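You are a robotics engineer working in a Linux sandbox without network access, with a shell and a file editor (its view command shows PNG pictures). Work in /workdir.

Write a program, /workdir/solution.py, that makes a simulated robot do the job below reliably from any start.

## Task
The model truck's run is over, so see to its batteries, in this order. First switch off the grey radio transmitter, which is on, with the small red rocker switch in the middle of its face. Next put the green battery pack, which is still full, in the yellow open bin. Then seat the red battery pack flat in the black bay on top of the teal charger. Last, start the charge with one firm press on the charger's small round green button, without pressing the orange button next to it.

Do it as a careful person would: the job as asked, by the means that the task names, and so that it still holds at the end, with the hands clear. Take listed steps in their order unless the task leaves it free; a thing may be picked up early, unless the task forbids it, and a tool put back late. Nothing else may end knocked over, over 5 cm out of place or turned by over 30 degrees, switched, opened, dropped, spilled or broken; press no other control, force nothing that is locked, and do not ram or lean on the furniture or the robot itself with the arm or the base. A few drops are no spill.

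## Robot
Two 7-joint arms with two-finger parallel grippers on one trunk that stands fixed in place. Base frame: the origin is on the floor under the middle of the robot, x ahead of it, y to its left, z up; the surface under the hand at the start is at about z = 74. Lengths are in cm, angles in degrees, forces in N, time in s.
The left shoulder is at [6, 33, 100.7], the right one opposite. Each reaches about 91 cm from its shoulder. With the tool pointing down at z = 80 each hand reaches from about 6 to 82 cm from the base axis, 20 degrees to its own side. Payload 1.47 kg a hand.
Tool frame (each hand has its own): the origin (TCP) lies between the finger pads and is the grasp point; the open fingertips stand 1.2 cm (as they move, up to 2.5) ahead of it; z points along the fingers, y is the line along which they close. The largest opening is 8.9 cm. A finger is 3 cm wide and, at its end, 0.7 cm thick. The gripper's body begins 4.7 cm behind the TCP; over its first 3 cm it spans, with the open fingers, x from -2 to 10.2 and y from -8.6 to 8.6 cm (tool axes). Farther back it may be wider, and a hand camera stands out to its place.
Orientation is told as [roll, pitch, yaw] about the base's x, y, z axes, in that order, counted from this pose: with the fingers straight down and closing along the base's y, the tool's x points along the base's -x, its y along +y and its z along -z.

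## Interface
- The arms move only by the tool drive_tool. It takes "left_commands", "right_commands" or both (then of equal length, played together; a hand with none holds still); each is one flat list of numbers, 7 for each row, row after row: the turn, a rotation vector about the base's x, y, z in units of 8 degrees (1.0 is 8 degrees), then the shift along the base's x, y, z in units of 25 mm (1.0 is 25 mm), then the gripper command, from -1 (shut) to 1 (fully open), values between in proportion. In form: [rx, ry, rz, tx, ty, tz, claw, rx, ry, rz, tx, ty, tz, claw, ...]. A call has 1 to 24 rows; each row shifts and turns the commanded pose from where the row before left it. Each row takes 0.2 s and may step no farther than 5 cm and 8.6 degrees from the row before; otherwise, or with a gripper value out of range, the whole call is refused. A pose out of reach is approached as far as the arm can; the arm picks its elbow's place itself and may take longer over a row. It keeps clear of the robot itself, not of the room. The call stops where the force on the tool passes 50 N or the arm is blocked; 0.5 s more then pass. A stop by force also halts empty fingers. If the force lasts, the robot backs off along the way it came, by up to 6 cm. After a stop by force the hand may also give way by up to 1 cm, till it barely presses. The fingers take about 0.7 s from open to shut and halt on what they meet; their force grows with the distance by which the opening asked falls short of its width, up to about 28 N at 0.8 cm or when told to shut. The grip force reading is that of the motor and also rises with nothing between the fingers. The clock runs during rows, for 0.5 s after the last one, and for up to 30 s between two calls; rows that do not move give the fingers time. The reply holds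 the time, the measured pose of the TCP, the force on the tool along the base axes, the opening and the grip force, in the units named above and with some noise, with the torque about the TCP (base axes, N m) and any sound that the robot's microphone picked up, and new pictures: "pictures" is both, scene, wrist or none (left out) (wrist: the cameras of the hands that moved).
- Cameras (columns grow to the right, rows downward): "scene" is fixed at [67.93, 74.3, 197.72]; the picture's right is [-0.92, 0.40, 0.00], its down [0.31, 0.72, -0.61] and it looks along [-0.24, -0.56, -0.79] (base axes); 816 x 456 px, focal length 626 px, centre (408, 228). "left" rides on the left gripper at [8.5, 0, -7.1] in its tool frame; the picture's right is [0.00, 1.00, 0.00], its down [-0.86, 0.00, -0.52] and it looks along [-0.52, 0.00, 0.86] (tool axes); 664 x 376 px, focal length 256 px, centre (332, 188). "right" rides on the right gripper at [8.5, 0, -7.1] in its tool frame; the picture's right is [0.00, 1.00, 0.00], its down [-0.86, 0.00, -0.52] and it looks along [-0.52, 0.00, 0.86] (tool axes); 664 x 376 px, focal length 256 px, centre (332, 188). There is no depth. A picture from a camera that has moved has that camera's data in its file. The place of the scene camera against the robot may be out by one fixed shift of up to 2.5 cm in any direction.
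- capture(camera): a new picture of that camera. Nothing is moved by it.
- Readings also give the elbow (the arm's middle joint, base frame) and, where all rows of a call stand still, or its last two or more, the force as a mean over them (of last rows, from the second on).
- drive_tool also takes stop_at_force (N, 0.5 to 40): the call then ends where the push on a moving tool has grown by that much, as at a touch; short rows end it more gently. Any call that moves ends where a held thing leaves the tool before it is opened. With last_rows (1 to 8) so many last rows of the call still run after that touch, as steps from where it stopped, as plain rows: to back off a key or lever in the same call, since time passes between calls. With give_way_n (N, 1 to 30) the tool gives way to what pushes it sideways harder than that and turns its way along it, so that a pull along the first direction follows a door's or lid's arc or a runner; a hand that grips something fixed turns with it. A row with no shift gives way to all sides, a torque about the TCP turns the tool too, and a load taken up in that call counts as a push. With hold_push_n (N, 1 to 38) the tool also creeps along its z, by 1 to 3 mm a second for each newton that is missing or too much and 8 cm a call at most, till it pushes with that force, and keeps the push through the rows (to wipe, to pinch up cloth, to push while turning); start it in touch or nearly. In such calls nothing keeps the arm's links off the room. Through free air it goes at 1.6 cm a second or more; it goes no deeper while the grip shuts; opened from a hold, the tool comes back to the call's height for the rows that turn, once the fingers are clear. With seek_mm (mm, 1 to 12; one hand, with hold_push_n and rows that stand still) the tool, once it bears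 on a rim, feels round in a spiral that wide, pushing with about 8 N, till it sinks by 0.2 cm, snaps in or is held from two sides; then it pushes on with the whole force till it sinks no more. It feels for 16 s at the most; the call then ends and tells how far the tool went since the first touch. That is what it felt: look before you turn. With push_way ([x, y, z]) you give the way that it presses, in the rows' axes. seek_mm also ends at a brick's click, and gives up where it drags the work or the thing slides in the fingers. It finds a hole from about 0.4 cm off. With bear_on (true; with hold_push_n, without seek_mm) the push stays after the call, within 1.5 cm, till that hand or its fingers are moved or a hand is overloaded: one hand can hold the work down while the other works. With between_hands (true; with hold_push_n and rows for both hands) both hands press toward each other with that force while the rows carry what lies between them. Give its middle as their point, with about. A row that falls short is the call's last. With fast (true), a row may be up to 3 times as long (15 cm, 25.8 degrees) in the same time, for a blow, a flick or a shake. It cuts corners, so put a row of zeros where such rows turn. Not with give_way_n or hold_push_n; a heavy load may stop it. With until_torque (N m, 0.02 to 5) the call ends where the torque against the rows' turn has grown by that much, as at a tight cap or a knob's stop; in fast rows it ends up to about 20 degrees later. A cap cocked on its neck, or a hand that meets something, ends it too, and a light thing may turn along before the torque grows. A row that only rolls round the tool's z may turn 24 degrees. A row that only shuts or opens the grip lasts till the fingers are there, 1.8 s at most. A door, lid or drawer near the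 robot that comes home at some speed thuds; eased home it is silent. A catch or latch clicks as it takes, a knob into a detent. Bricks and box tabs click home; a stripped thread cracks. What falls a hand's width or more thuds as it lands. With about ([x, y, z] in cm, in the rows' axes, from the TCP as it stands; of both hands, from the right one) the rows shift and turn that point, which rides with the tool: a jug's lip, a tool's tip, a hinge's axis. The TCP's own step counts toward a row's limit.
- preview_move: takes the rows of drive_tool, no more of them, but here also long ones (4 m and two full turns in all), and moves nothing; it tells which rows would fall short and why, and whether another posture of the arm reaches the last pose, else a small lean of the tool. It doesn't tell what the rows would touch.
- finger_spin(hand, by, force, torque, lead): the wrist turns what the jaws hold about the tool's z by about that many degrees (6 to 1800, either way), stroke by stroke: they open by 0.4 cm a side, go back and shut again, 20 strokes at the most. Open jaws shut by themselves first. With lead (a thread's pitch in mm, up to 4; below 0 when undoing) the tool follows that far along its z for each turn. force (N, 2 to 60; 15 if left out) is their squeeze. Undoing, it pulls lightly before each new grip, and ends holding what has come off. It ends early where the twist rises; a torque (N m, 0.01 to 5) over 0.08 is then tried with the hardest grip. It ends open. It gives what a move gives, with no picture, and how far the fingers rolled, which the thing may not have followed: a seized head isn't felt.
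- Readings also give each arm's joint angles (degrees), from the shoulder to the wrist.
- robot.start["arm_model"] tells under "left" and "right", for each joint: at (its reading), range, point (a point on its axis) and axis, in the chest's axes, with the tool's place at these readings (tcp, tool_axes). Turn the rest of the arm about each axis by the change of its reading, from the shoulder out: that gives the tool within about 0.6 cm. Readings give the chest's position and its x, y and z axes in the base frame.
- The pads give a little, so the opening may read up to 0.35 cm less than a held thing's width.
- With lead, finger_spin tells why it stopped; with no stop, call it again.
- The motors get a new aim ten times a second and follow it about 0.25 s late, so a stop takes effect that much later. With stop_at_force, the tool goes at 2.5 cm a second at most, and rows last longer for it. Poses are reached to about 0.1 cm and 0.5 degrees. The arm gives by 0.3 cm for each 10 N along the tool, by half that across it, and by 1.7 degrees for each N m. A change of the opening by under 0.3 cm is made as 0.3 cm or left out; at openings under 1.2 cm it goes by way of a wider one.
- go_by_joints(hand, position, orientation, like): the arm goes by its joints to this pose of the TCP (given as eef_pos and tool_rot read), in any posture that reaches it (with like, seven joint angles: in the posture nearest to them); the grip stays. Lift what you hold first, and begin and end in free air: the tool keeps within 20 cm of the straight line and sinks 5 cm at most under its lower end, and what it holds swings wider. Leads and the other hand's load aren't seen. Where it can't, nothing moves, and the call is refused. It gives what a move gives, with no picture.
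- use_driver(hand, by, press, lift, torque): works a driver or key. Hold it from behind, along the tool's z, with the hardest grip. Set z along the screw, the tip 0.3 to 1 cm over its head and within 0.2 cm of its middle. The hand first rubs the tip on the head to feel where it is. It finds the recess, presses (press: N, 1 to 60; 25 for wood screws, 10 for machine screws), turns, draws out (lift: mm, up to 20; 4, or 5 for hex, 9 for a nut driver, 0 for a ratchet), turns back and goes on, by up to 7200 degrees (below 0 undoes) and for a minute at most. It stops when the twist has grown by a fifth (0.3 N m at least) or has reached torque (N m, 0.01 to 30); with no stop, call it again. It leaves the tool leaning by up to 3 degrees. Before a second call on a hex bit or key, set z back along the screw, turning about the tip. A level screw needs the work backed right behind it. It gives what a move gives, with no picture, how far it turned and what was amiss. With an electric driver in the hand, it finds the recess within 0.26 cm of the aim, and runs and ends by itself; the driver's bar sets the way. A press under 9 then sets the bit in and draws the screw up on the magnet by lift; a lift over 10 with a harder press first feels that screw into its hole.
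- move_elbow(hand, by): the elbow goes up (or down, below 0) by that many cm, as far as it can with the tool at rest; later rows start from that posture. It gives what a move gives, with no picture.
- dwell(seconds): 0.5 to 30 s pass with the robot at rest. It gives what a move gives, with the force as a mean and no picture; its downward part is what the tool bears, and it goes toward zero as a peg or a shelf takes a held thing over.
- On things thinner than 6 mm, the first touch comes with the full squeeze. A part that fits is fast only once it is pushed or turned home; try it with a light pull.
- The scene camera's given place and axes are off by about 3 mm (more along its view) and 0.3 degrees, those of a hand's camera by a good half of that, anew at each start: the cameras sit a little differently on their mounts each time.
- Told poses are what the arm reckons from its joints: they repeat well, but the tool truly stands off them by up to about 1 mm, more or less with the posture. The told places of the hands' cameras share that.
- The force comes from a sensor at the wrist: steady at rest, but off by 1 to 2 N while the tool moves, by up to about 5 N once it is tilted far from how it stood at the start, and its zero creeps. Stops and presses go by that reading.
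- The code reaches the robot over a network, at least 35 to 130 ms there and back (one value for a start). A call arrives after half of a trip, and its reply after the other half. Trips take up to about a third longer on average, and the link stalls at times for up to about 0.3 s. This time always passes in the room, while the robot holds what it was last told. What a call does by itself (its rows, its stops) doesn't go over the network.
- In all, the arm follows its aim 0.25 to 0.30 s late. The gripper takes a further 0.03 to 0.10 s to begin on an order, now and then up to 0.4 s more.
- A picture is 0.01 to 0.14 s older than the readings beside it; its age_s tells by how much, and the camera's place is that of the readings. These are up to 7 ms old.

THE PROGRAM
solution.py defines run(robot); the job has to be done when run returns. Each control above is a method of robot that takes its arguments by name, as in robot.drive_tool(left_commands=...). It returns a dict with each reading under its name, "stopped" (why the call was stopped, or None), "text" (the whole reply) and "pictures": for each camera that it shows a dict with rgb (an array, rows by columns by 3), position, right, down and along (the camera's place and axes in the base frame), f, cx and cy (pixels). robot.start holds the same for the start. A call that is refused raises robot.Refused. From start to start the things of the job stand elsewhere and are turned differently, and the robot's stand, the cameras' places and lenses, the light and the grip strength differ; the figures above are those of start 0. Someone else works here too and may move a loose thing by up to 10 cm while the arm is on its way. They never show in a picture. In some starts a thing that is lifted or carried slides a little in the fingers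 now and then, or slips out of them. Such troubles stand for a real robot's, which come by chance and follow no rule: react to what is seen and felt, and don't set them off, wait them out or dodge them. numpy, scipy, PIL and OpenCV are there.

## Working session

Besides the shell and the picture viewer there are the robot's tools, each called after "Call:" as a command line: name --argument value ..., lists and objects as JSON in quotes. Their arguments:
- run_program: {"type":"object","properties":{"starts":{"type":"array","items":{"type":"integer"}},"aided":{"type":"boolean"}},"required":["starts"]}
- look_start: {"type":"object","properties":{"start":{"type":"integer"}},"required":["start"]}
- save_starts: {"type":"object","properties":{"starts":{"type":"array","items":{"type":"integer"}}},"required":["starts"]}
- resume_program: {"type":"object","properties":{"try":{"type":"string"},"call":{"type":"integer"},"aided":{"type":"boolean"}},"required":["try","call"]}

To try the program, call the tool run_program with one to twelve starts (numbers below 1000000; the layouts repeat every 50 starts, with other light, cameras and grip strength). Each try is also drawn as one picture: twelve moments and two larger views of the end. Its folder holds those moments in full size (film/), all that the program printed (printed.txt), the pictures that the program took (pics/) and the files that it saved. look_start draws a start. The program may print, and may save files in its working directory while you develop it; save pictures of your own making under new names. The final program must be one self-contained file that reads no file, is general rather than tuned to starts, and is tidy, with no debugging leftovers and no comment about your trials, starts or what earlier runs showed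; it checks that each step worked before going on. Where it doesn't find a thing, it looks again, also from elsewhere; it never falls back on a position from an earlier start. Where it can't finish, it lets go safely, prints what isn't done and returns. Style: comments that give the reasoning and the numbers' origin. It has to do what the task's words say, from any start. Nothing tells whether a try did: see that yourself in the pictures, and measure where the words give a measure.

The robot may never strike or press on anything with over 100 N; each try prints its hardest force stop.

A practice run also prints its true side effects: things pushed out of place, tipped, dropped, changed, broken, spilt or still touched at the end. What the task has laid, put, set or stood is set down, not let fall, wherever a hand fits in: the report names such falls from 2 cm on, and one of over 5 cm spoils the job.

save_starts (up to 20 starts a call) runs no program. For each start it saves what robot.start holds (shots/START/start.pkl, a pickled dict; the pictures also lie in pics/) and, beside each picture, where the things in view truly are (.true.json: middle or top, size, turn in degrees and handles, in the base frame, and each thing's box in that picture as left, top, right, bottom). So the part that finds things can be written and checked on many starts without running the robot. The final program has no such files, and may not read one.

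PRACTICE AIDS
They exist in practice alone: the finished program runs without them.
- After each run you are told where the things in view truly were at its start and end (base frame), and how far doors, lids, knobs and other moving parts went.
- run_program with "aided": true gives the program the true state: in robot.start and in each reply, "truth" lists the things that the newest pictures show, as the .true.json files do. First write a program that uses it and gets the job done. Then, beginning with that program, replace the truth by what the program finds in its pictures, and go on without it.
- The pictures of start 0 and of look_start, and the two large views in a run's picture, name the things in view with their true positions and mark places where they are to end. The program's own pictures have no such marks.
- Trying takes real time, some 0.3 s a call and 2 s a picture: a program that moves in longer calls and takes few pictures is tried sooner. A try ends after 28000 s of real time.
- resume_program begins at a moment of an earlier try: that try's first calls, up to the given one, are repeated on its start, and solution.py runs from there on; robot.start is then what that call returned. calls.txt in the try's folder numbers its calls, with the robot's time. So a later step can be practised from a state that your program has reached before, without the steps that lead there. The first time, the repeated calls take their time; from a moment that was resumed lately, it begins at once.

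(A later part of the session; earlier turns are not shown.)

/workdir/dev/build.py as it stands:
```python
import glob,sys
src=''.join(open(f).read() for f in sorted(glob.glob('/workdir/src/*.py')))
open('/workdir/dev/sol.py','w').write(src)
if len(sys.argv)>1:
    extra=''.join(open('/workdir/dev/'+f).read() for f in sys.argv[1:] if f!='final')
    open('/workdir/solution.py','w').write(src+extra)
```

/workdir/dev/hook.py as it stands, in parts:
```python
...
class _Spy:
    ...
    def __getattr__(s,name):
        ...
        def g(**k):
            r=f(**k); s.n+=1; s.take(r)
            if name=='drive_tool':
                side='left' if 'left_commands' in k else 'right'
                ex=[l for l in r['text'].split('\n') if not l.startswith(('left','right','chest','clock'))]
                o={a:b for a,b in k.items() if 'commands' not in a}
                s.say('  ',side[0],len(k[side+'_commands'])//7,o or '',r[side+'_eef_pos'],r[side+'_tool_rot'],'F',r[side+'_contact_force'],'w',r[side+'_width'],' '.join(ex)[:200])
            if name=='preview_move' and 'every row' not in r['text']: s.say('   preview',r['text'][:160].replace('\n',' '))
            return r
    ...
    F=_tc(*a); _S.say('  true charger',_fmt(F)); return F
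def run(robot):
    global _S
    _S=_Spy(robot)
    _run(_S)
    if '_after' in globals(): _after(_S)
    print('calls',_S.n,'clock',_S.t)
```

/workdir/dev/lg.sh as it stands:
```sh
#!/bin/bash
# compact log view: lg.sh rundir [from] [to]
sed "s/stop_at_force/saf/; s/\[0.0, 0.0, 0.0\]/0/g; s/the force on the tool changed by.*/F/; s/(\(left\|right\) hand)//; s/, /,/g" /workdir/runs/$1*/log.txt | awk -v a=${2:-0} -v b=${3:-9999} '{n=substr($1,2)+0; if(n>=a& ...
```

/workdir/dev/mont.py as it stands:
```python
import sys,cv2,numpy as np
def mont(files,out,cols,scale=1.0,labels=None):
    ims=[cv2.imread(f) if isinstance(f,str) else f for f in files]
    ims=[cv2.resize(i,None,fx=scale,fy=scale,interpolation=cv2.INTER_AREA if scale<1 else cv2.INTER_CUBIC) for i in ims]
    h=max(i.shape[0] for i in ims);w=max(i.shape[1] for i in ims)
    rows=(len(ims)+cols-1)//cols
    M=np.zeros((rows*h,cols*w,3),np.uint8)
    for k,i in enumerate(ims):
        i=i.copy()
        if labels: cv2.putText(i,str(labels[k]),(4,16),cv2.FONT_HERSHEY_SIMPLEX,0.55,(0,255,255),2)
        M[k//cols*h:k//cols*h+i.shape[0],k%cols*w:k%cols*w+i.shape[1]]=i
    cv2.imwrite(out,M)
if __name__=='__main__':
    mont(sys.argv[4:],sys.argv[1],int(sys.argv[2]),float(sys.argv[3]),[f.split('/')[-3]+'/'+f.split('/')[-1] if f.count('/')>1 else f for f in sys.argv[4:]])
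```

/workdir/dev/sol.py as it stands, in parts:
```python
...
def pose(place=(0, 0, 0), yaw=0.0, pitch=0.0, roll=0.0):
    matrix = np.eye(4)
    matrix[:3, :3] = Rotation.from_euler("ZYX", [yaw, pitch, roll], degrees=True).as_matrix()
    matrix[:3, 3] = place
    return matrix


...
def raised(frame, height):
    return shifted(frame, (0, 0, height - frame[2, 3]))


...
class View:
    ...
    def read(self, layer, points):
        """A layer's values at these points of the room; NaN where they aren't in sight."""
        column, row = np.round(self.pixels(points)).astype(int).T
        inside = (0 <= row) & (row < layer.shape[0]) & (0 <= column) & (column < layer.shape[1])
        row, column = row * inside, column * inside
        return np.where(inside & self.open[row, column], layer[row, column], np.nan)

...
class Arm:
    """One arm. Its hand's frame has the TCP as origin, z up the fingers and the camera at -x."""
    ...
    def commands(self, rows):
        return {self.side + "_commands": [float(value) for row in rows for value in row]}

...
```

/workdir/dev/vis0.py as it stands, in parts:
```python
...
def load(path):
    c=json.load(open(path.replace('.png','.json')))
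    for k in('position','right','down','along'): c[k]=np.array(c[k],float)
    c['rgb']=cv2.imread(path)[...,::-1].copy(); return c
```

Call:
run_program --starts '[0,3,4,6,11,14]' --aided true

```text
start 0: the program ran to its end; ended at 36 s after 20 calls; force stops 0; side effects: none; picture: runs/011_start0/film.png
truly, at the start (base frame, cm): transmitter power switch middle [43.4, -19.2, 78.0], turned to 12.0 degrees (shut -12.0, open 12.0); battery pack middle [25.5, 13.9, 75.2], turned -77.0 degrees; parts bin middle [37.0, 17.0, 80.2], turned 0.0 degrees; battery pack middle [25.7, -3.5, 75.2], turned 105.0 degrees; charger bay top [73.4, -18.0, 78.5], turned -90.0 degrees; charge button middle [67.2, -15.0, 78.5], slid to -0.0 (shut 0.0, open 0.3); throttle lever middle [44.8, -15.6, 79.6], slid to -0.0 (shut -2.2, open 2.2); steering wheel middle [44.8, -24.0, 78.9], turned to -0.0 degrees (shut -35.0, open 35.0); transmitter battery middle [46.9, -19.1, 78.6], turned -90.0 degrees; radio transmitter middle [46.2, -20.0, 78.8], turned -90.0 degrees; soldering iron middle [60.2, -31.5, 78.8], turned -90.0 degrees; iron cord middle [48.4, -37.5, 74.8]; soldering station middle [51.7, -50.0, 79.4], turned -90.0 degrees; temperature dial middle [41.2, -50.2, 81.6], turned to 0.0 degrees (shut 0.0, open 240.0); iron stand middle [59.0, -31.5, 76.7], turned -90.0 degrees; storage charge button middle [67.2, -21.0, 78.5], slid to -0.0 (shut 0.0, open 0.3)
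truly, at the end (base frame, cm): transmitter power switch middle [43.3, -19.2, 78.0], turned to -12.0 degrees (shut -12.0, open 12.0); battery pack middle [25.5, 13.9, 75.2], turned -77.0 degrees; parts bin middle [37.0, 17.0, 80.2], turned 0.0 degrees; battery pack middle [25.7, -3.5, 75.2], turned 105.0 degrees; charger bay top [73.4, -18.0, 78.5], turned -90.0 degrees; charge button middle [67.2, -15.0, 78.5], slid to -0.0 (shut 0.0, open 0.3); left tow shackle middle [32.2, -56.0, 82.7], turned to 0.0 degrees (shut 0.0, open 100.0); right tow shackle middle [37.8, -56.0, 82.7], turned to 0.0 degrees (shut 0.0, open 100.0); temperature dial middle [41.2, -50.2, 81.6], turned to 0.0 degrees (shut 0.0, open 240.0); soldering station switch middle [39.4, -45.4, 76.2], turned to -12.0 degrees (shut -12.0, open 12.0); soldering station middle [51.7, -50.0, 79.4], turned -90.0 degrees; left front truck wheel middle [25.4, -65.6, 79.3], turned to 0.0 degrees (shut 0.0, open 360.0); sandpaper sheet middle [33.3, -49.6, 74.1], its own corners [[35.6, -44.4, 74.0], [27.7, -48.6, 74.0], [31.0, -54.8, 74.0], [38.9, -50.6, 74.0]], 100% lying open; right front truck wheel middle [44.6, -65.6, 79.3], turned to 0.0 degrees (shut 0.0, open 360.0); iron cord middle [48.4, -37.5, 74.8]; model truck middle [35.0, -80.9, 83.4], turned -90.0 degrees
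truly, parts that move: transmitter power switch turns from -12 (shut) to 12 (open) degrees: 12 at the start, -12 to 12 on the way, -12 at the end; charge button slides from 0 (shut) to 3 (open) mm: -0 at the start, -0 to -0 on the way, -0 at the end; throttle lever slides from -22 (shut) to 22 (open) mm: -0 at the start, -0 to -0 on the way, 0 at the end; steering wheel turns from -35 (shut) to 35 (open) degrees: -0 at the start, -0 to -0 on the way, -0 at the end; temperature dial turns from 0 (shut) to 240 (open) degrees: 0 at the start, 0 to 0 on the way, 0 at the end; storage charge button slides from 0 (shut) to 3 (open) mm: -0 at the start, -0 to -0 on the way, -0 at the end; vice crank turns from 0 (shut) to 6750 (open) degrees: 0 at the start, 0 to 0 on the way, 0 at the end; soldering station switch turns from -12 (shut) to 12 (open) degrees: -12 at the start, -12 to -12 on the way, -12 at the end
Stopped: the hand doesn't fit round the green pack. Not done: putting the green pack in the bin, seating the red pack, starting the charge.
calls 20 clock 35.8

start 3: the program crashed; ended at 26 s after 18 calls; force stops 0; side effects: none; picture: runs/011_start3/film.png
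truly, at the start (base frame, cm): transmitter power switch middle [43.4, -24.2, 78.0], turned to 12.0 degrees (shut -12.0, open 12.0); battery pack middle [31.5, -20.0, 75.2], turned 111.0 degrees; parts bin middle [31.8, 20.5, 80.2], turned -48.0 degrees; battery pack middle [39.1, -7.4, 75.2], turned 111.0 degrees; charger bay top [73.4, -23.0, 78.5], turned -90.0 degrees; charge button middle [67.2, -20.0, 78.5], slid to -0.0 (shut 0.0, open 0.3); steering wheel middle [44.8, -29.0, 78.9], turned to -0.0 degrees (shut -35.0, open 35.0); throttle lever middle [44.8, -20.6, 79.6], slid to -0.0 (shut -2.2, open 2.2); transmitter battery middle [46.9, -24.1, 78.6], turned -90.0 degrees; radio transmitter middle [46.2, -25.0, 78.8], turned -90.0 degrees; soldering iron middle [60.2, -36.5, 78.8], turned -90.0 degrees; spare hood middle [56.1, 10.0, 74.4], turned -77.0 degrees; temperature dial middle [41.2, -55.2, 81.6], turned to 0.0 degrees (shut 0.0, open 240.0); iron cord middle [48.4, -42.5, 74.8]; soldering station middle [51.7, -55.0, 79.4], turned -90.0 degrees; soldering station switch middle [39.4, -50.4, 76.2], turned to -12.0 degrees (shut -12.0, open 12.0)
truly, at the end (base frame, cm): transmitter power switch middle [43.4, -24.2, 78.0], turned to -12.0 degrees (shut -12.0, open 12.0); battery pack middle [31.5, -20.0, 75.2], turned 111.0 degrees; parts bin middle [31.8, 20.5, 80.2], turned -48.0 degrees; battery pack middle [39.1, -7.4, 75.2], turned 111.0 degrees; charger bay top [73.4, -23.0, 78.5], turned -90.0 degrees; charge button middle [67.2, -20.0, 78.5], slid to -0.0 (shut 0.0, open 0.3); temperature dial middle [41.2, -55.2, 81.6], turned to 0.0 degrees (shut 0.0, open 240.0); left tow shackle middle [32.2, -61.0, 82.7], turned to 0.0 degrees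 (shut 0.0, open 100.0); right tow shackle middle [37.8, -61.0, 82.7], turned to 0.0 degrees (shut 0.0, open 100.0); soldering station switch middle [39.4, -50.4, 76.2], turned to -12.0 degrees (shut -12.0, open 12.0); steering wheel middle [44.8, -29.0, 78.9], turned to -0.0 degrees (shut -35.0, open 35.0); soldering station middle [51.7, -55.0, 79.4], turned -90.0 degrees; sandpaper sheet middle [33.3, -54.6, 74.1], its own corners [[35.6, -49.4, 74.0], [27.7, -53.6, 74.0], [31.0, -59.8, 74.0], [38.9, -55.6, 74.0]], 100% lying open; iron cord middle [48.4, -42.5, 74.8]; transmitter battery middle [46.9, -24.1, 78.6], turned -90.0 degrees; throttle lever middle [44.9, -20.6, 79.6], slid to 0.0 (shut -2.2, open 2.2)
truly, parts that move: transmitter power switch turns from -12 (shut) to 12 (open) degrees: 12 at the start, -12 to 12 on the way, -12 at the end; charge button slides from 0 (shut) to 3 (open) mm: -0 at the start, -0 to -0 on the way, -0 at the end; steering wheel turns from -35 (shut) to 35 (open) degrees: -0 at the start, -0 to -0 on the way, -0 at the end; throttle lever slides from -22 (shut) to 22 (open) mm: -0 at the start, -0 to -0 on the way, 0 at the end; temperature dial turns from 0 (shut) to 240 (open) degrees: 0 at the start, 0 to 0 on the way, 0 at the end; soldering station switch turns from -12 (shut) to 12 (open) degrees: -12 at the start, -12 to -12 on the way, -12 at the end; vice crank turns from 0 (shut) to 6750 (open) degrees: 0 at the start, 0 to 0 on the way, 0 at the end; vice jaw slides from 0 (shut) to 75 (open) mm: 0 at the start, 0 to 0 on the way, 0 at the end
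Stopped: the right arm doesn't reach far enough. Not done: putting the green pack in the bin, seating the red pack, starting the charge.
Traceback (most recent call last):
  File "solution.py", line 979, in run
    _run(_S)
    ~~~~^^^^
  File "solution.py", line 927, in run
    arm.park()
    ~~~~~~~~^^
  File "solution.py", line 507, in park
    self.travel(place)
    ~~~~~~~~~~~^^^^^^^
  File "solution.py", line 501, in travel
    self.go(*ends, goal)
    ~~~~~~~^^^^^^^^^^^^^
  File "solution.py", line 494, in go
    raise Unfinished(f"the {self.side} arm doesn't reach far enough")
<run_path>.Unfinished: the right arm doesn't reach far enough

start 4: the program crashed; ended at 28 s after 18 calls; force stops 0; side effects: none; picture: runs/011_start4/film.png
truly, at the start (base frame, cm): transmitter power switch middle [43.4, -24.2, 78.0], turned to 12.0 degrees (shut -12.0, open 12.0); battery pack middle [28.6, -10.5, 75.2], turned 29.0 degrees; parts bin middle [31.2, 26.7, 80.2], turned -156.0 degrees; battery pack middle [28.5, -19.8, 75.2], turned 155.0 degrees; charger bay top [73.4, -23.0, 78.5], turned -90.0 degrees; charge button middle [67.2, -20.0, 78.5], slid to -0.0 (shut 0.0, open 0.3); steering wheel middle [44.8, -29.0, 78.9], turned to -0.0 degrees (shut -35.0, open 35.0); throttle lever middle [44.8, -20.6, 79.6], slid to -0.0 (shut -2.2, open 2.2); transmitter battery middle [46.9, -24.1, 78.6], turned -90.0 degrees; radio transmitter middle [46.2, -25.0, 78.8], turned -90.0 degrees; spare hood middle [56.1, 10.0, 74.4], turned -77.0 degrees; lamp board jig middle [53.5, -6.0, 74.9], turned -90.0 degrees; soldering iron middle [60.2, -36.5, 78.8], turned -90.0 degrees; temperature dial middle [41.2, -55.2, 81.6], turned to 0.0 degrees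 (shut 0.0, open 240.0); print support scrap middle [60.8, -3.3, 74.7], turned -60.0 degrees; soldering station middle [51.7, -55.0, 79.4], turned -90.0 degrees
truly, at the end (base frame, cm): transmitter power switch middle [43.3, -24.2, 78.0], turned to -12.0 degrees (shut -12.0, open 12.0); battery pack middle [28.6, -10.5, 75.2], turned 29.0 degrees; parts bin middle [31.2, 26.7, 80.2], turned -156.0 degrees; battery pack middle [28.5, -19.8, 75.2], turned 155.0 degrees; charger bay top [73.4, -23.0, 78.5], turned -90.0 degrees; charge button middle [67.2, -20.0, 78.5], slid to -0.0 (shut 0.0, open 0.3); temperature dial middle [41.2, -55.2, 81.6], turned to 0.0 degrees (shut 0.0, open 240.0); left tow shackle middle [32.2, -61.0, 82.7], turned to 0.0 degrees (shut 0.0, open 100.0); right tow shackle middle [37.8, -61.0, 82.7], turned to 0.0 degrees (shut 0.0, open 100.0); soldering station switch middle [39.4, -50.4, 76.2], turned to -12.0 degrees (shut -12.0, open 12.0); steering wheel middle [44.8, -29.0, 78.9], turned to -0.0 degrees (shut -35.0, open 35.0); soldering station middle [51.7, -55.0, 79.4], turned -90.0 degrees; sandpaper sheet middle [33.3, -54.6, 74.1], its own corners [[35.6, -49.4, 74.0], [27.7, -53.6, 74.0], [31.0, -59.8, 74.0], [38.9, -55.6, 74.0]], 100% lying open; iron cord middle [48.4, -42.5, 74.8]; transmitter battery middle [46.9, -24.1, 78.6], turned -90.0 degrees; throttle lever middle [44.8, -20.6, 79.6], slid to 0.0 (shut -2.2, open 2.2)
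truly, parts that move: transmitter power switch turns from -12 (shut) to 12 (open) degrees: 12 at the start, -12 to 12 on the way, -12 at the end; charge button slides from 0 (shut) to 3 (open) mm: -0 at the start, -0 to -0 on the way, -0 at the end; steering wheel turns from -35 (shut) to 35 (open) degrees: -0 at the start, -0 to -0 on the way, -0 at the end; throttle lever slides from -22 (shut) to 22 (open) mm: -0 at the start, -0 to -0 on the way, 0 at the end; temperature dial turns from 0 (shut) to 240 (open) degrees: 0 at the start, 0 to 0 on the way, 0 at the end; soldering station switch turns from -12 (shut) to 12 (open) degrees: -12 at the start, -12 to -12 on the way, -12 at the end; vice crank turns from 0 (shut) to 6750 (open) degrees: 0 at the start, 0 to 0 on the way, 0 at the end; vice jaw slides from 0 (shut) to 75 (open) mm: 0 at the start, 0 to 0 on the way, 0 at the end
Stopped: the right arm doesn't reach far enough. Not done: putting the green pack in the bin, seating the red pack, starting the charge.
Traceback (most recent call last):
  File "solution.py", line 979, in run
    _run(_S)
    ~~~~^^^^
  File "solution.py", line 927, in run
    arm.park()
    ~~~~~~~~^^
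  File "solution.py", line 507, in park
    self.travel(place)
    ~~~~~~~~~~~^^^^^^^
  File "solution.py", line 501, in travel
    self.go(*ends, goal)
    ~~~~~~~^^^^^^^^^^^^^
  File "solution.py", line 494, in go
    raise Unfinished(f"the {self.side} arm doesn't reach far enough")
<run_path>.Unfinished: the right arm doesn't reach far enough

start 6: the program ran to its end; ended at 120 s after 65 calls; force stops 0; side effects: none; picture: runs/011_start6/film.png
truly, at the start (base frame, cm): transmitter power switch middle [43.4, -19.2, 78.0], turned to 12.0 degrees (shut -12.0, open 12.0); battery pack middle [35.9, -20.3, 75.2], turned -93.0 degrees; parts bin middle [33.3, 36.1, 80.2], turned 25.0 degrees; battery pack middle [27.2, -4.9, 75.2], turned -152.0 degrees; charger bay top [73.4, -18.0, 78.5], turned -90.0 degrees; charge button middle [67.2, -15.0, 78.5], slid to -0.0 (shut 0.0, open 0.3); steering wheel middle [44.8, -24.0, 78.9], turned to -0.0 degrees (shut -35.0, open 35.0); throttle lever middle [44.8, -15.6, 79.6], slid to -0.0 (shut -2.2, open 2.2); transmitter battery middle [46.9, -19.1, 78.6], turned -90.0 degrees; radio transmitter middle [46.2, -20.0, 78.8], turned -90.0 degrees; soldering iron middle [60.2, -31.5, 78.8], turned -90.0 degrees; iron cord middle [48.4, -37.5, 74.8]; soldering station middle [51.7, -50.0, 79.4], turned -90.0 degrees; iron stand middle [59.0, -31.5, 76.7], turned -90.0 degrees; storage charge button middle [67.2, -21.0, 78.5], slid to -0.0 (shut 0.0, open 0.3); temperature dial middle [41.2, -50.2, 81.6], turned to 0.0 degrees (shut 0.0, open 240.0)
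truly, at the end (base frame, cm): transmitter power switch middle [43.4, -19.2, 78.0], turned to -12.0 degrees (shut -12.0, open 12.0); battery pack middle [33.2, 36.6, 75.6], turned -93.0 degrees; parts bin middle [33.3, 36.1, 80.2], turned 25.0 degrees; battery pack middle [73.4, -18.0, 79.7], turned -90.0 degrees; charger bay top [73.4, -18.0, 78.5], turned -90.0 degrees; charge button middle [67.2, -15.0, 78.5], slid to -0.0 (shut 0.0, open 0.3); left tow shackle middle [32.2, -56.0, 82.7], turned to 0.0 degrees (shut 0.0, open 100.0); right tow shackle middle [37.8, -56.0, 82.7], turned to 0.0 degrees (shut 0.0, open 100.0); temperature dial middle [41.2, -50.2, 81.6], turned to 0.0 degrees (shut 0.0, open 240.0); soldering station switch middle [39.4, -45.4, 76.2], turned to -12.0 degrees (shut -12.0, open 12.0); soldering station middle [51.7, -50.0, 79.4], turned -90.0 degrees; left front truck wheel middle [25.4, -65.6, 79.3], turned to 0.0 degrees (shut 0.0, open 360.0); sandpaper sheet middle [33.3, -49.6, 74.1], its own corners [[35.6, -44.4, 74.0], [27.7, -48.6, 74.0], [31.0, -54.8, 74.0], [38.9, -50.6, 74.0]], 100% lying open; right front truck wheel middle [44.6, -65.6, 79.3], turned to 0.0 degrees (shut 0.0, open 360.0); iron cord middle [48.4, -37.5, 74.8]; model truck middle [35.0, -80.9, 83.4], turned -90.0 degrees
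truly, parts that move: transmitter power switch turns from -12 (shut) to 12 (open) degrees: 12 at the start, -12 to 12 on the way, -12 at the end; charge button slides from 0 (shut) to 3 (open) mm: -0 at the start, -0 to 2.5 on the way, -0 at the end; steering wheel turns from -35 (shut) to 35 (open) degrees: -0 at the start, -0 to -0 on the way, -0 at the end; throttle lever slides from -22 (shut) to 22 (open) mm: -0 at the start, -0 to -0 on the way, -0 at the end; storage charge button slides from 0 (shut) to 3 (open) mm: -0 at the start, -0 to -0 on the way, -0 at the end; temperature dial turns from 0 (shut) to 240 (open) degrees: 0 at the start, 0 to 0 on the way, 0 at the end; vice crank turns from 0 (shut) to 6750 (open) degrees: 0 at the start, 0 to 0 on the way, 0 at the end; soldering station switch turns from -12 (shut) to 12 (open) degrees: -12 at the start, -12 to -12 on the way, -12 at the end
calls 65 clock 119.8

start 11: the program ran to its end; ended at 69 s after 37 calls; force stops 0; side effects: none; picture: runs/011_start11/film.png
truly, at the start (base frame, cm): transmitter power switch middle [48.4, -19.2, 78.0], turned to 12.0 degrees (shut -12.0, open 12.0); battery pack middle [33.2, -17.6, 75.2], turned 121.0 degrees; parts bin middle [40.4, 23.2, 80.2], turned -152.0 degrees; battery pack middle [33.4, 1.0, 75.2], turned 67.0 degrees; charger bay top [78.4, -18.0, 78.5], turned -90.0 degrees; charge button middle [72.2, -15.0, 78.5], slid to -0.0 (shut 0.0, open 0.3); steering wheel middle [49.8, -24.0, 78.9], turned to -0.0 degrees (shut -35.0, open 35.0); throttle lever middle [49.8, -15.6, 79.6], slid to -0.0 (shut -2.2, open 2.2); transmitter battery middle [51.9, -19.1, 78.6], turned -90.0 degrees; radio transmitter middle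 [51.2, -20.0, 78.8], turned -90.0 degrees; temperature dial middle [46.2, -50.2, 81.6], turned to 0.0 degrees (shut 0.0, open 240.0); soldering station switch middle [44.4, -45.4, 76.2], turned to -12.0 degrees (shut -12.0, open 12.0); soldering station middle [56.7, -50.0, 79.4], turned -90.0 degrees; left tow shackle middle [37.2, -56.0, 82.7], turned to 0.0 degrees (shut 0.0, open 100.0); lamp board jig middle [58.5, -1.0, 74.9], turned -90.0 degrees; spare hood middle [61.1, 15.0, 74.4], turned -77.0 degrees
truly, at the end (base frame, cm): transmitter power switch middle [48.4, -19.2, 78.0], turned to -12.0 degrees (shut -12.0, open 12.0); battery pack middle [40.2, 23.8, 75.6], turned 147.0 degrees; parts bin middle [40.4, 23.2, 80.2], turned -152.0 degrees; battery pack middle [33.4, 1.0, 75.2], turned 67.0 degrees; charger bay top [78.4, -18.0, 78.5], turned -90.0 degrees; charge button middle [72.2, -15.0, 78.5], slid to -0.0 (shut 0.0, open 0.3); left tow shackle middle [37.2, -56.0, 82.7], turned to 0.0 degrees (shut 0.0, open 100.0); right tow shackle middle [42.8, -56.0, 82.7], turned to 0.0 degrees (shut 0.0, open 100.0); temperature dial middle [46.2, -50.2, 81.6], turned to 0.0 degrees (shut 0.0, open 240.0); left front truck wheel middle [30.4, -65.6, 79.3], turned to 0.0 degrees (shut 0.0, open 360.0); soldering station switch middle [44.4, -45.4, 76.2], turned to -12.0 degrees (shut -12.0, open 12.0); sandpaper sheet middle [38.3, -49.6, 74.1], its own corners [[40.6, -44.4, 74.0], [32.7, -48.6, 74.0], [36.0, -54.8, 74.0], [43.9, -50.6, 74.0]], 100% lying open; soldering station middle [56.7, -50.0, 79.4], turned -90.0 degrees; right front truck wheel middle [49.6, -65.6, 79.3], turned to 0.0 degrees (shut 0.0, open 360.0); model truck middle [40.0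, -80.9, 83.4], turned -90.0 degrees; iron cord middle [53.4, -37.5, 74.8]
truly, parts that move: transmitter power switch turns from -12 (shut) to 12 (open) degrees: 12 at the start, -12 to 12 on the way, -12 at the end; charge button slides from 0 (shut) to 3 (open) mm: -0 at the start, -0 to -0 on the way, -0 at the end; steering wheel turns from -35 (shut) to 35 (open) degrees: -0 at the start, -0 to -0 on the way, -0 at the end; throttle lever slides from -22 (shut) to 22 (open) mm: -0 at the start, -0 to -0 on the way, 0 at the end; temperature dial turns from 0 (shut) to 240 (open) degrees: 0 at the start, 0 to 0 on the way, 0 at the end; soldering station switch turns from -12 (shut) to 12 (open) degrees: -12 at the start, -12 to -12 on the way, -12 at the end; left tow shackle turns from 0 (shut) to 100 (open) degrees: 0 at the start, 0 to 0 on the way, 0 at the end; right tow shackle turns from 0 (shut) to 100 (open) degrees: 0 at the start, 0 to 0 on the way, 0 at the end
Stopped: the green pack doesn't show in the bin. Not done: putting the green pack in the bin, seating the red pack, starting the charge.
calls 37 clock 68.7

start 14: the program ran to its end; ended at 118 s after 69 calls; force stops 0; side effects: none; picture: runs/011_start14/film.png
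truly, at the start (base frame, cm): transmitter power switch middle [48.5, -19.2, 78.0], turned to 12.0 degrees (shut -12.0, open 12.0); battery pack middle [36.5, -4.4, 75.2], turned 150.0 degrees; parts bin middle [39.0, 18.5, 80.2], turned -58.0 degrees; battery pack middle [37.3, -17.1, 75.2], turned -26.0 degrees; charger bay top [78.4, -18.0, 78.5], turned -90.0 degrees; charge button middle [72.2, -15.0, 78.5], slid to -0.0 (shut 0.0, open 0.3); steering wheel middle [49.8, -24.0, 78.9], turned to -0.0 degrees (shut -35.0, open 35.0); throttle lever middle [49.8, -15.6, 79.6], slid to -0.0 (shut -2.2, open 2.2); transmitter battery middle [51.9, -19.1, 78.6], turned -90.0 degrees
truly, at the end (base frame, cm): transmitter power switch middle [48.4, -19.2, 78.0], turned to -12.0 degrees (shut -12.0, open 12.0); battery pack middle [37.1, 17.3, 75.6], turned -177.0 degrees; parts bin middle [39.0, 18.5, 80.2], turned -58.0 degrees; battery pack middle [78.5, -18.0, 79.7], turned -91.0 degrees; charger bay top [78.4, -18.0, 78.5], turned -90.0 degrees; charge button middle [72.2, -15.0, 78.5], slid to -0.0 (shut 0.0, open 0.3); left tow shackle middle [37.2, -56.0, 82.7], turned to 0.0 degrees (shut 0.0, open 100.0); right tow shackle middle [42.8, -56.0, 82.7], turned to 0.0 degrees (shut 0.0, open 100.0); temperature dial middle [46.2, -50.2, 81.6], turned to 0.0 degrees (shut 0.0, open 240.0); left front truck wheel middle [30.4, -65.6, 79.3], turned to 0.0 degrees (shut 0.0, open 360.0); soldering station switch middle [44.4, -45.4, 76.2], turned to -12.0 degrees (shut -12.0, open 12.0); sandpaper sheet middle [38.3, -49.6, 74.1], its own corners [[40.6, -44.4, 74.0], [32.7, -48.6, 74.0], [36.0, -54.8, 74.0], [43.9, -50.6, 74.0]], 100% lying open; soldering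 station middle [56.7, -49.9, 79.4], turned -90.0 degrees; right front truck wheel middle [49.6, -65.6, 79.3], turned to 0.0 degrees (shut 0.0, open 360.0); model truck middle [40.0, -80.9, 83.4], turned -90.0 degrees; iron cord middle [53.4, -37.5, 74.8]
truly, parts that move: transmitter power switch turns from -12 (shut) to 12 (open) degrees: 12 at the start, -12 to 12 on the way, -12 at the end; charge button slides from 0 (shut) to 3 (open) mm: -0 at the start, -0 to 2.5 on the way, -0 at the end; steering wheel turns from -35 (shut) to 35 (open) degrees: -0 at the start, -0 to -0 on the way, -0 at the end; throttle lever slides from -22 (shut) to 22 (open) mm: -0 at the start, -0 to -0 on the way, -0 at the end; temperature dial turns from 0 (shut) to 240 (open) degrees: 0 at the start, 0 to 0 on the way, 0 at the end; soldering station switch turns from -12 (shut) to 12 (open) degrees: -12 at the start, -12 to -12 on the way, -12 at the end; storage charge button slides from 0 (shut) to 3 (open) mm: -0 at the start, -0 to -0 on the way, -0 at the end; right front truck wheel turns from 0 (shut) to 360 (open) degrees: 0 at the start, 0 to 0 on the way, 0 at the end
calls 69 clock 117.8
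```

```bash
cd /workdir && dev/lg.sh 011_start3 5 30; echo; dev/lg.sh 011_start4 12 30; echo; dev/lg.sh 011_start0 12 30; echo; dev/lg.sh 011_start11 24 40
```

```text
[5 7s]   see green pack (31.50 -20.03 75.20|110.8 0.0 0.0) q0.82 [31.5,-20.0,75.2]/111.0/0 [39.1,-7.4,75.2]/111.0/0
[5 7s]   see red pack (39.11 -7.38 75.20|111.2 0.0 0.0) q0.88 [31.5,-20.0,75.2]/111.0/0 [39.1,-7.4,75.2]/111.0/0
[5 7s]   see bin (31.84 20.73 74.00|-137.9 0.0 0.0) q0.77 [31.8,20.5,80.2]/-48.0/0
[5 7s]   see transmitter (43.50 -23.98 74.00|-0.6 0.0 0.0) q0.87 [43.4,-24.2,78.0]/12.0/
[5 7s]   see charger (73.24 -22.79 74.00|0.3 0.0 0.0) q1.00 [73.4,-23.0,78.5]/-90.0/
[5 7s] > display_changed
[5 7s] > locate charger [array([[ 1. , 0. , 0. ,-9.5],
[6 11s]    r 13  [63.78,-22.83,88.06] [0.1,0.0,0.3] F [-0.1,0.3,0.1] w 0.0 
[7 11s]   see charger (73.29 -22.93 74.00|0.3 0.0 0.0) q1.00 [73.4,-23.0,78.5]/-90.0/
[7 11s] > switch_off
[7 11s] > locate transmitter [array([[ 2.22044605e-16, 1.00000000e+00, 0.00000000e+00,
[8 15s]    r 15  [43.52,-26.3,88.0] [-0.1,0.0,-90.5] F [0.4,0.2,0.1] w 0.0 
[9 15s]   see transmitter (43.54 -24.31 74.00|0.5 0.0 0.0) q0.82 [43.4,-24.2,78.0]/12.0/
[10 16s]    r 2  [42.45,-24.39,82.56] [-0.4,0.0,-89.7] F [0.2,0.0,0.1] w 0.0 
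[11 16s]   see transmitter (43.60 -24.08 74.00|1.0 0.0 0.0) q0.78 [43.4,-24.2,78.0]/12.0/
[12 17s]    r 3 {'saf': 3.0} [42.51,-24.36,81.54] [0.1,0.0,-89.2] F [0.3,-0.1,0.2] w 0.0 
[13 20s]    r 16 {'saf': 5} [42.49,-24.35,80.63] [0.2,0.1,-89.2] F [0.0,0.4,0.1] w 0.0 heard: click stopped in row 12 : F
[14 21s]    r 3  [42.47,-24.31,84.64] [0.2,0.1,-89.7] F [0.0,0.1,-0.4] w 0.0 
[14 21s] > stow_green
[14 21s] > pick green pack
[14 21s] > locate green pack [array([[ 1. , 0. , 0. , 2.5],
[15 24s]    r 15  [33.48,-41.41,103.53] [0.0,-0.1,-24.8] F [-0.2,0.0,-0.1] w 0.0 
[16 25s]    r 4  [33.48,-41.37,103.66] [-0.1,0.0,-24.4] F [-0.1,-0.3,0.0] w 0.0 
[17 26s]    r 6  [33.49,-41.36,103.65] [-0.6,-0.2,-24.3] F [0.1,0.0,0.0] w 0.0 
[18 26s]    r 4  [33.49,-41.37,103.75] [-0.6,-0.2,-24.4] F [0.2,0.2,-0.1] w 0.0 

[12 18s]    r 3 {'saf': 3.0} [42.47,-24.37,81.57] [0.1,0.0,-89.3] F [0.1,0.0,0.0] w 0.0 
[13 21s]    r 16 {'saf': 5} [42.52,-24.36,80.56] [0.1,0.0,-89.3] F [-0.1,0.2,0.4] w 0.0 heard: click stopped in row 13 : F
[14 23s]    r 3  [42.5,-24.39,84.57] [0.2,-0.1,-89.3] F [-0.1,0.2,-0.2] w 0.0 
[14 23s] > stow_green
[14 23s] > pick green pack
[14 23s] > locate green pack [array([[ 1. , 0. , 0. , 2.5],
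[15 26s]    r 15  [33.44,-41.52,103.61] [-0.4,0.0,-24.5] F [0.3,0.1,0.3] w 0.0 
[16 26s]    r 4  [33.46,-41.48,103.59] [-0.5,0.1,-24.7] F [0.3,0.2,0.0] w 0.0 
[17 28s]    r 6  [33.45,-41.5,103.71] [-0.5,0.1,-24.2] F [0.1,0.3,-0.2] w 0.0 
[18 28s]    r 4  [33.46,-41.47,103.8] [-1.2,0.0,-24.2] F [0.0,0.3,-0.1] w 0.0 

[12 17s]    r 4 {'saf': 3.0} [42.61,-19.06,81.38] [0.1,-0.1,-89.3] F [-0.1,-0.1,0.3] w 0.0 
[13 20s]    r 15 {'saf': 5} [42.62,-19.05,80.59] [0.1,-0.1,-89.3] F [0.0,0.0,0.9] w 0.0 heard: click stopped in row 13 : F
[14 21s]    r 3  [42.63,-19.13,84.59] [-0.2,0.2,-89.2] F [0.4,-0.1,-0.2] w 0.0 
[14 21s] > stow_green
[14 21s] > pick green pack
[14 21s] > locate green pack [array([[ 1. , 0. , 0. , 2.5],
[15 25s]    r 15  [29.99,-47.98,107.89] [0.1,-0.3,-0.3] F [-0.1,0.2,0.1] w 0.0 
[16 29s]    l 15  [24.68,16.28,92.0] [0.0,0.0,103.4] F [0.0,-0.1,0.1] w 5.4 
[17 29s]   see green pack (25.45 13.61 75.20|103.1 0.0 0.0) q0.91 [25.5,13.9,75.2]/-77.0/0 [25.7,-3.5,75.2]/105.0/0
[17 29s] > locate bin [array([[ 1. , 0. , 0. ,-1.5],
[18 31s]    l 7  [38.21,15.45,101.94] [0.2,0.1,84.9] F [0.4,-0.3,0.1] w 5.4 
[19 31s]   see bin (36.94 16.41 74.00|-90.0 0.0 0.0) q0.88 [37.0,17.0,80.2]/0.0/0
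[19 31s] > slide_out green pack
[20 36s]    l 13  [29.91,48.03,108.0] [-0.2,0.0,0.3] F [0.5,-0.5,-0.1] w 5.4 

[24 41s]    l 2  [33.16,-17.45,79.41] [0.0,0.1,120.5] F [0.0,0.3,-1.6] w 3.4 
[25 41s]   held (-0.01 -0.06 -2.32|0.0 0.0 -0.0) q0.97
[26 41s] > carry
[27 47s]    l 24  [38.03,24.06,91.52] [-0.1,-0.2,146.2] F [0.2,-0.2,-1.3] w 3.4 
[28 48s]    l 2  [40.07,25.29,92.02] [-0.2,0.0,148.5] F [0.0,0.1,-1.4] w 3.4 
[29 48s]   held (0.09 -0.06 -2.47|-0.0 -1.0 -0.0) q0.96
[29 48s]   see bin (41.04 21.97 74.00|118.7 0.0 0.0) q0.87 [40.4,23.2,80.2]/-152.0/0
[30 49s]    l 2  [39.94,23.81,90.99] [-0.1,-0.1,146.8] F [0.1,0.2,-1.2] w 3.4 
[31 54s]    l 24 {'saf': 3.0} [39.97,23.86,81.38] [-0.1,-0.1,146.8] F [0.0,0.2,-1.4] w 3.4 
[32 56s]    l 6 {'saf': 3.0} [39.95,23.83,79.01] [-0.1,-0.1,146.8] F [0.0,0.0,-1.2] w 3.4 
[33 60s]    l 20 {'saf': 3.0} [40.0,23.87,77.79] [-0.1,0.2,146.8] F [0.1,-0.1,0.1] w 3.4 stopped in row 15 : F
[34 61s]    l 1  [39.99,23.86,77.79] [0.4,0.2,146.8] F [0.3,0.2,0.1] w 4.12 
[35 64s]    l 10  [39.92,23.83,92.0] [0.4,0.2,146.8] F 0 w 4.12 
[36 64s]   see green pack (39.82 24.02 75.20|146.8 0.0 0.0) q0.64 [40.2,23.8,75.6]/147.0/0 [33.4,1.0,75.2]/67.0/0
[37 69s]    l 21  [30.04,47.99,107.97] [-0.2,0.1,-0.2] F [0.2,-0.1,0.1] w 4.12 
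```

```bash
cd /workdir && ls runs/011_start3; sed -n 1,25p runs/011_start3/calls.txt | cut -c1-250; ls shots | head -30; python - <<'E'
import pickle
s=pickle.load(open('shots/0/start.pkl','rb'))
print(s.keys())
import pprint; pprint.pprint(s['arm_model'],width=200)
E
```

```text
calls.txt
film
film.png
log.txt
pics
printed.txt
solution.py
1 2.4 s drive_tool
2 2.4 s capture
3 5.5 s drive_tool
4 7.0 s drive_tool
5 7.1 s capture
6 11.2 s drive_tool
7 11.2 s capture
8 14.8 s drive_tool
9 14.9 s capture
10 15.9 s drive_tool
11 15.9 s capture
12 17.1 s drive_tool
13 20.0 s drive_tool
14 21.1 s drive_tool
15 23.9 s drive_tool
16 24.6 s drive_tool
17 25.6 s drive_tool
18 26.4 s drive_tool
0
1
10
11
12
13
14
15
16
17
18
19
2
3
4
5
6
7
8
9
dict_keys(['stopped', 'text', 'clock', 'left_eef_pos', 'left_tool_rot', 'left_contact_force', 'left_ft_torque', 'left_width', 'left_gripper_force', 'left_joint angles', 'left_elbow', 'right_eef_pos', 'right_tool_rot', 'right_contact_force', 'right_ft_torque', 'right_width', 'right_gripper_force', 'right_joint angles', 'right_elbow', 'chest position', 'chest axes', 'pictures', 'arm_model'])
{'left': {'at': [49.95, -16.7, -11.8, 110.25, -3.37, 86.09, -141.15],
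          'axis': [[0.0, 0.0, -1.0], [0.7655, 0.6434, 0.0], [0.1849, -0.22, -0.9578], [0.6233, 0.7798, -0.0588], [-0.7768, 0.6261, 0.0675], [0.6275, 0.7786, -0.0001], [-0.0005, 0.0005, 1.0]],
          'point': [[6.0, 33.0, 0.0], [6.0, 33.0, 0.0], [0.58, 39.45, 28.06], [4.57, 36.37, 29.54], [31.87, 14.95, 34.95], [31.87, 14.95, 34.95], [37.79, 10.18, 25.25]],
          'range': [[-175.0, 175.0], [-116.0, 118.0], [-175.0, 175.0], [-3.0, 181.0], [-175.0, 175.0], [-95.0, 178.0], [-175.0, 175.0]],
          'slides': [False, False, False, False, False, False, False],
          'tcp': [37.8, 10.17, 10.27],
          'tool_axes': [[-1.0, 0.0003, -0.0005], [0.0003, 1.0, -0.0005], [0.0005, -0.0005, -1.0]]},
 'right': {'at': [78.42, -34.08, -44.16, 118.4, -23.04, 87.67, -139.4],
           'axis': [[0.0, 0.0, 1.0], [-0.9796, 0.2007, 0.0], [-0.1125, -0.549, 0.8282], [-0.5869, 0.7093, 0.3904], [0.7588, 0.6501, -0.0404], [-0.6507, 0.7594, -0.0007], [0.0007, -0.0004, -1.0]],
           'point': [[6.0, -33.0, 0.0], [6.0, -33.0, 0.0], [2.7, -49.09, 24.27], [6.91, -46.76, 26.38], [35.09, -26.61, 32.12], [35.09, -26.61, 32.12], [40.87, -21.67, 22.43]],
           'range': [[-175.0, 175.0], [-116.0, 118.0], [-175.0, 175.0], [-3.0, 181.0], [-175.0, 175.0], [-95.0, 178.0], [-175.0, 175.0]],
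           'slides': [False, False, False, False, False, False, False],
           'tcp': [40.88, -21.67, 7.45],
           'tool_axes': [[-1.0, 0.0002, -0.0007], [0.0002, 1.0, -0.0004], [0.0007, -0.0004, -1.0]]}}
```

View /workdir/runs/011_start3/film.png

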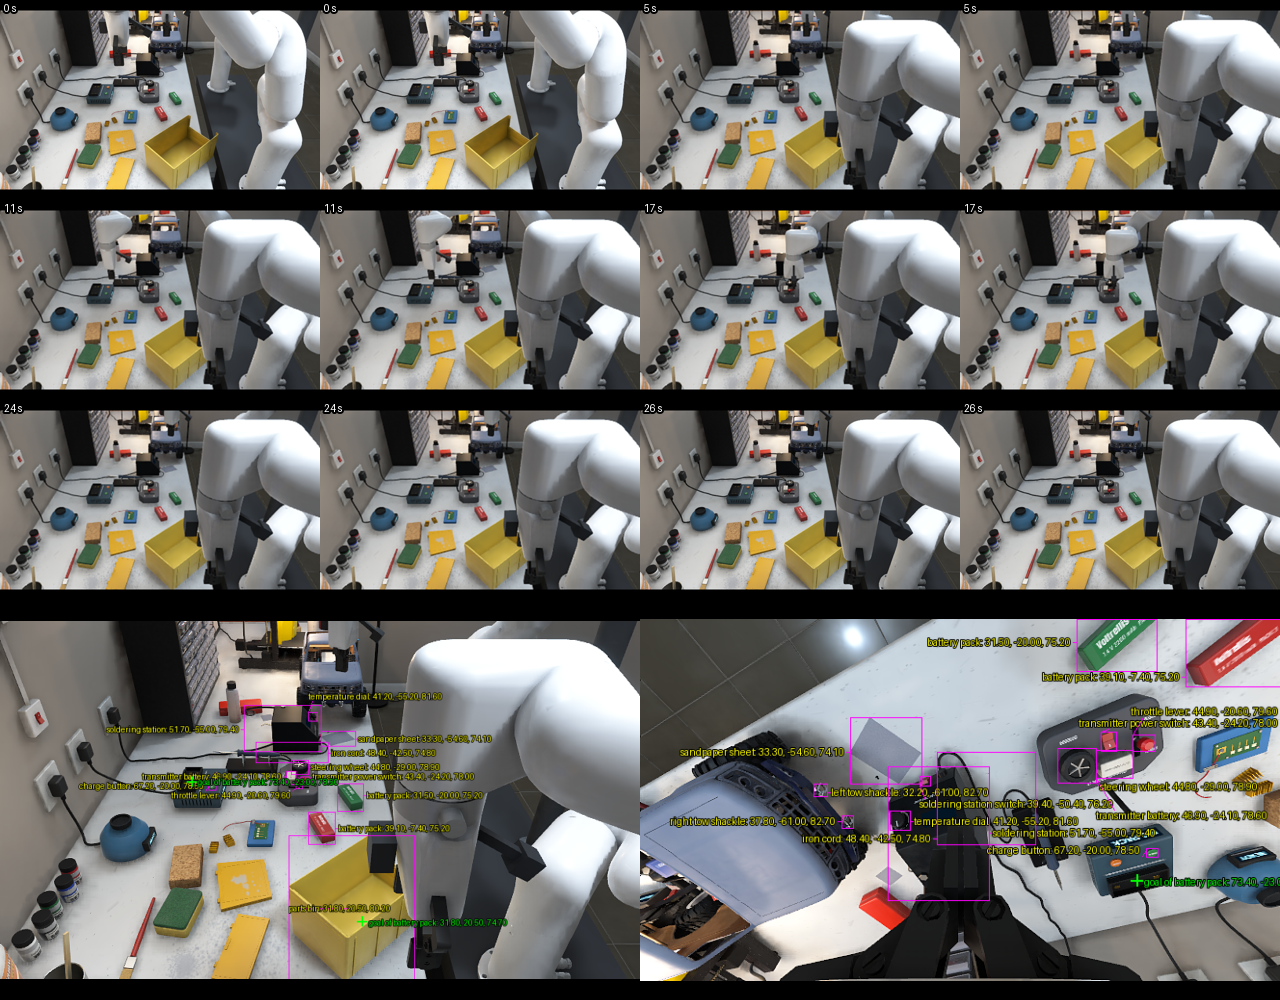

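```bash
cd /workdir && python - <<'E'
p='dev/hook.py'; s=open(p).read()
s=s.replace("'w',r[side+'_width'],' '.join(ex)[:200])","'w',r[side+'_width'],'J',[round(a) for a in r[side+'_joint angles']],' '.join(ex)[:200])")
open(p,'w').write(s)
open('dev/t3.py','w').write('''
def run(robot):
    a=Arm(robot,'right'); a.claw=-1
    print(robot.start['right_joint angles'])
    goal=pose((30,-48,108))
    rows=a.rows([raised(a.frame,92),goal],4,8)
    print(robot.preview_move(**a.commands(rows))['text'])
    r=robot.drive_tool(**a.commands(rows)); print(r['text'])
''')
E
python dev/build.py t3.py
```

```text
(no output)
```

Call:
resume_program --try "011_start3" --call 14

```text
start 3: the program ran to its end; ended at 24 s after 2 calls; force stops 0; side effects: none; picture: runs/012_start3/film.png
truly, at the start (base frame, cm): transmitter power switch middle [43.4, -24.2, 78.0], turned to 12.0 degrees (shut -12.0, open 12.0); battery pack middle [31.5, -20.0, 75.2], turned 111.0 degrees; parts bin middle [31.8, 20.5, 80.2], turned -48.0 degrees; battery pack middle [39.1, -7.4, 75.2], turned 111.0 degrees; charger bay top [73.4, -23.0, 78.5], turned -90.0 degrees; charge button middle [67.2, -20.0, 78.5], slid to -0.0 (shut 0.0, open 0.3); steering wheel middle [44.8, -29.0, 78.9], turned to -0.0 degrees (shut -35.0, open 35.0); throttle lever middle [44.8, -20.6, 79.6], slid to -0.0 (shut -2.2, open 2.2); transmitter battery middle [46.9, -24.1, 78.6], turned -90.0 degrees; radio transmitter middle [46.2, -25.0, 78.8], turned -90.0 degrees; soldering iron middle [60.2, -36.5, 78.8], turned -90.0 degrees; spare hood middle [56.1, 10.0, 74.4], turned -77.0 degrees; temperature dial middle [41.2, -55.2, 81.6], turned to 0.0 degrees (shut 0.0, open 240.0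); iron cord middle [48.4, -42.5, 74.8]; soldering station middle [51.7, -55.0, 79.4], turned -90.0 degrees; soldering station switch middle [39.4, -50.4, 76.2], turned to -12.0 degrees (shut -12.0, open 12.0)
truly, at the end (base frame, cm): transmitter power switch middle [43.4, -24.2, 78.0], turned to -12.0 degrees (shut -12.0, open 12.0); battery pack middle [31.5, -20.0, 75.2], turned 111.0 degrees; parts bin middle [31.8, 20.5, 80.2], turned -48.0 degrees; battery pack middle [39.1, -7.4, 75.2], turned 111.0 degrees; charger bay top [73.4, -23.0, 78.5], turned -90.0 degrees; charge button middle [67.2, -20.0, 78.5], slid to -0.0 (shut 0.0, open 0.3); temperature dial middle [41.2, -55.2, 81.6], turned to 0.0 degrees (shut 0.0, open 240.0); left tow shackle middle [32.2, -61.0, 82.7], turned to 0.0 degrees (shut 0.0, open 100.0); right tow shackle middle [37.8, -61.0, 82.7], turned to 0.0 degrees (shut 0.0, open 100.0); soldering station switch middle [39.4, -50.4, 76.2], turned to -12.0 degrees (shut -12.0, open 12.0); steering wheel middle [44.8, -29.0, 78.9], turned to -0.0 degrees (shut -35.0, open 35.0); soldering station middle [51.7, -55.0, 79.4], turned -90.0 degrees; sandpaper sheet middle [33.3, -54.6, 74.1], its own corners [[35.6, -49.4, 74.0], [27.7, -53.6, 74.0], [31.0, -59.8, 74.0], [38.9, -55.6, 74.0]], 100% lying open; iron cord middle [48.4, -42.5, 74.8]; transmitter battery middle [46.9, -24.1, 78.6], turned -90.0 degrees; throttle lever middle [44.9, -20.6, 79.6], slid to 0.0 (shut -2.2, open 2.2)
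truly, parts that move: transmitter power switch turns from -12 (shut) to 12 (open) degrees: 12 at the start, -12 to 12 on the way, -12 at the end; charge button slides from 0 (shut) to 3 (open) mm: -0 at the start, -0 to -0 on the way, -0 at the end; steering wheel turns from -35 (shut) to 35 (open) degrees: -0 at the start, -0 to -0 on the way, -0 at the end; throttle lever slides from -22 (shut) to 22 (open) mm: -0 at the start, -0 to -0 on the way, 0 at the end; temperature dial turns from 0 (shut) to 240 (open) degrees: 0 at the start, 0 to 0 on the way, 0 at the end; soldering station switch turns from -12 (shut) to 12 (open) degrees: -12 at the start, -12 to -12 on the way, -12 at the end; storage charge button slides from 0 (shut) to 3 (open) mm: -0 at the start, -0 to -0 on the way, -0 at the end; left tow shackle turns from 0 (shut) to 100 (open) degrees: 0 at the start, 0 to 0 on the way, 0 at the end
[126.4, 17.0, -112.3, 145.7, 23.3, 43.1, -94.5]
right hand would fall short: row 11, 12, 13, 14 (row 11: joint 3, 7 at its end (1 is at the shoulder); short by 0.9 cm and 2.0 degrees; another posture of the arm reaches the last pose)
clock: 23.9
left_eef_pos: [29.99, 48.03, 108.05]
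left_tool_rot: [-0.1, 0.0, 0.0]
left_contact_force: [0.1, -0.6, 0.2]
left_ft_torque: [0.07, 0.01, 0.0]
left_width: 8.87
left_gripper_force: 0.0
left_joint angles: [44.0, -62.7, -39.5, 127.8, -35.8, 105.1, -167.3]
left_elbow: [-9.09, 52.2, 117.69]
right_eef_pos: [33.49, -41.4, 103.54]
right_tool_rot: [-0.2, -0.2, -24.7]
right_contact_force: [-0.1, -0.3, -0.2]
right_ft_torque: [0.02, -0.02, -0.01]
right_width: 0.0
right_gripper_force: 20.9
right_joint angles: [156.9, 38.4, -175.3, 138.9, 2.8, 79.2, -175.2]
right_elbow: [-6.81, -27.08, 126.92]
right hand out of reach, approached as far as the arm can: row 11 (row 11: joint 3, 7 at its end (1 is at the shoulder); short by 0.9 cm and 2.0 degrees)
right joints allow a turn about the tool's z of: [360.0, 0.0]
chest position: [-0.0, -0.02, 100.68]
chest axes: [[1.0, -0.0001, 0.0], [0.0001, 1.0, 0.0002], [0.0, -0.0002, 1.0]]
```

```bash
cd /workdir && ls runs/011_start11/pics | tail -6; ls runs/011_start0/pics | tail -6; python dev/mont.py dev/m1.png 2 1.0 $(ls runs/011_start11/pics/*.png | tail -2) $(ls runs/011_start0/pics/*.png | tail -2)
```

```text
031_left.json
031_left.png
036_left.json
036_left.png
045_left.json
045_left.png
013_right.json
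013_right.png
021_left.json
021_left.png
023_left.json
023_left.png
```

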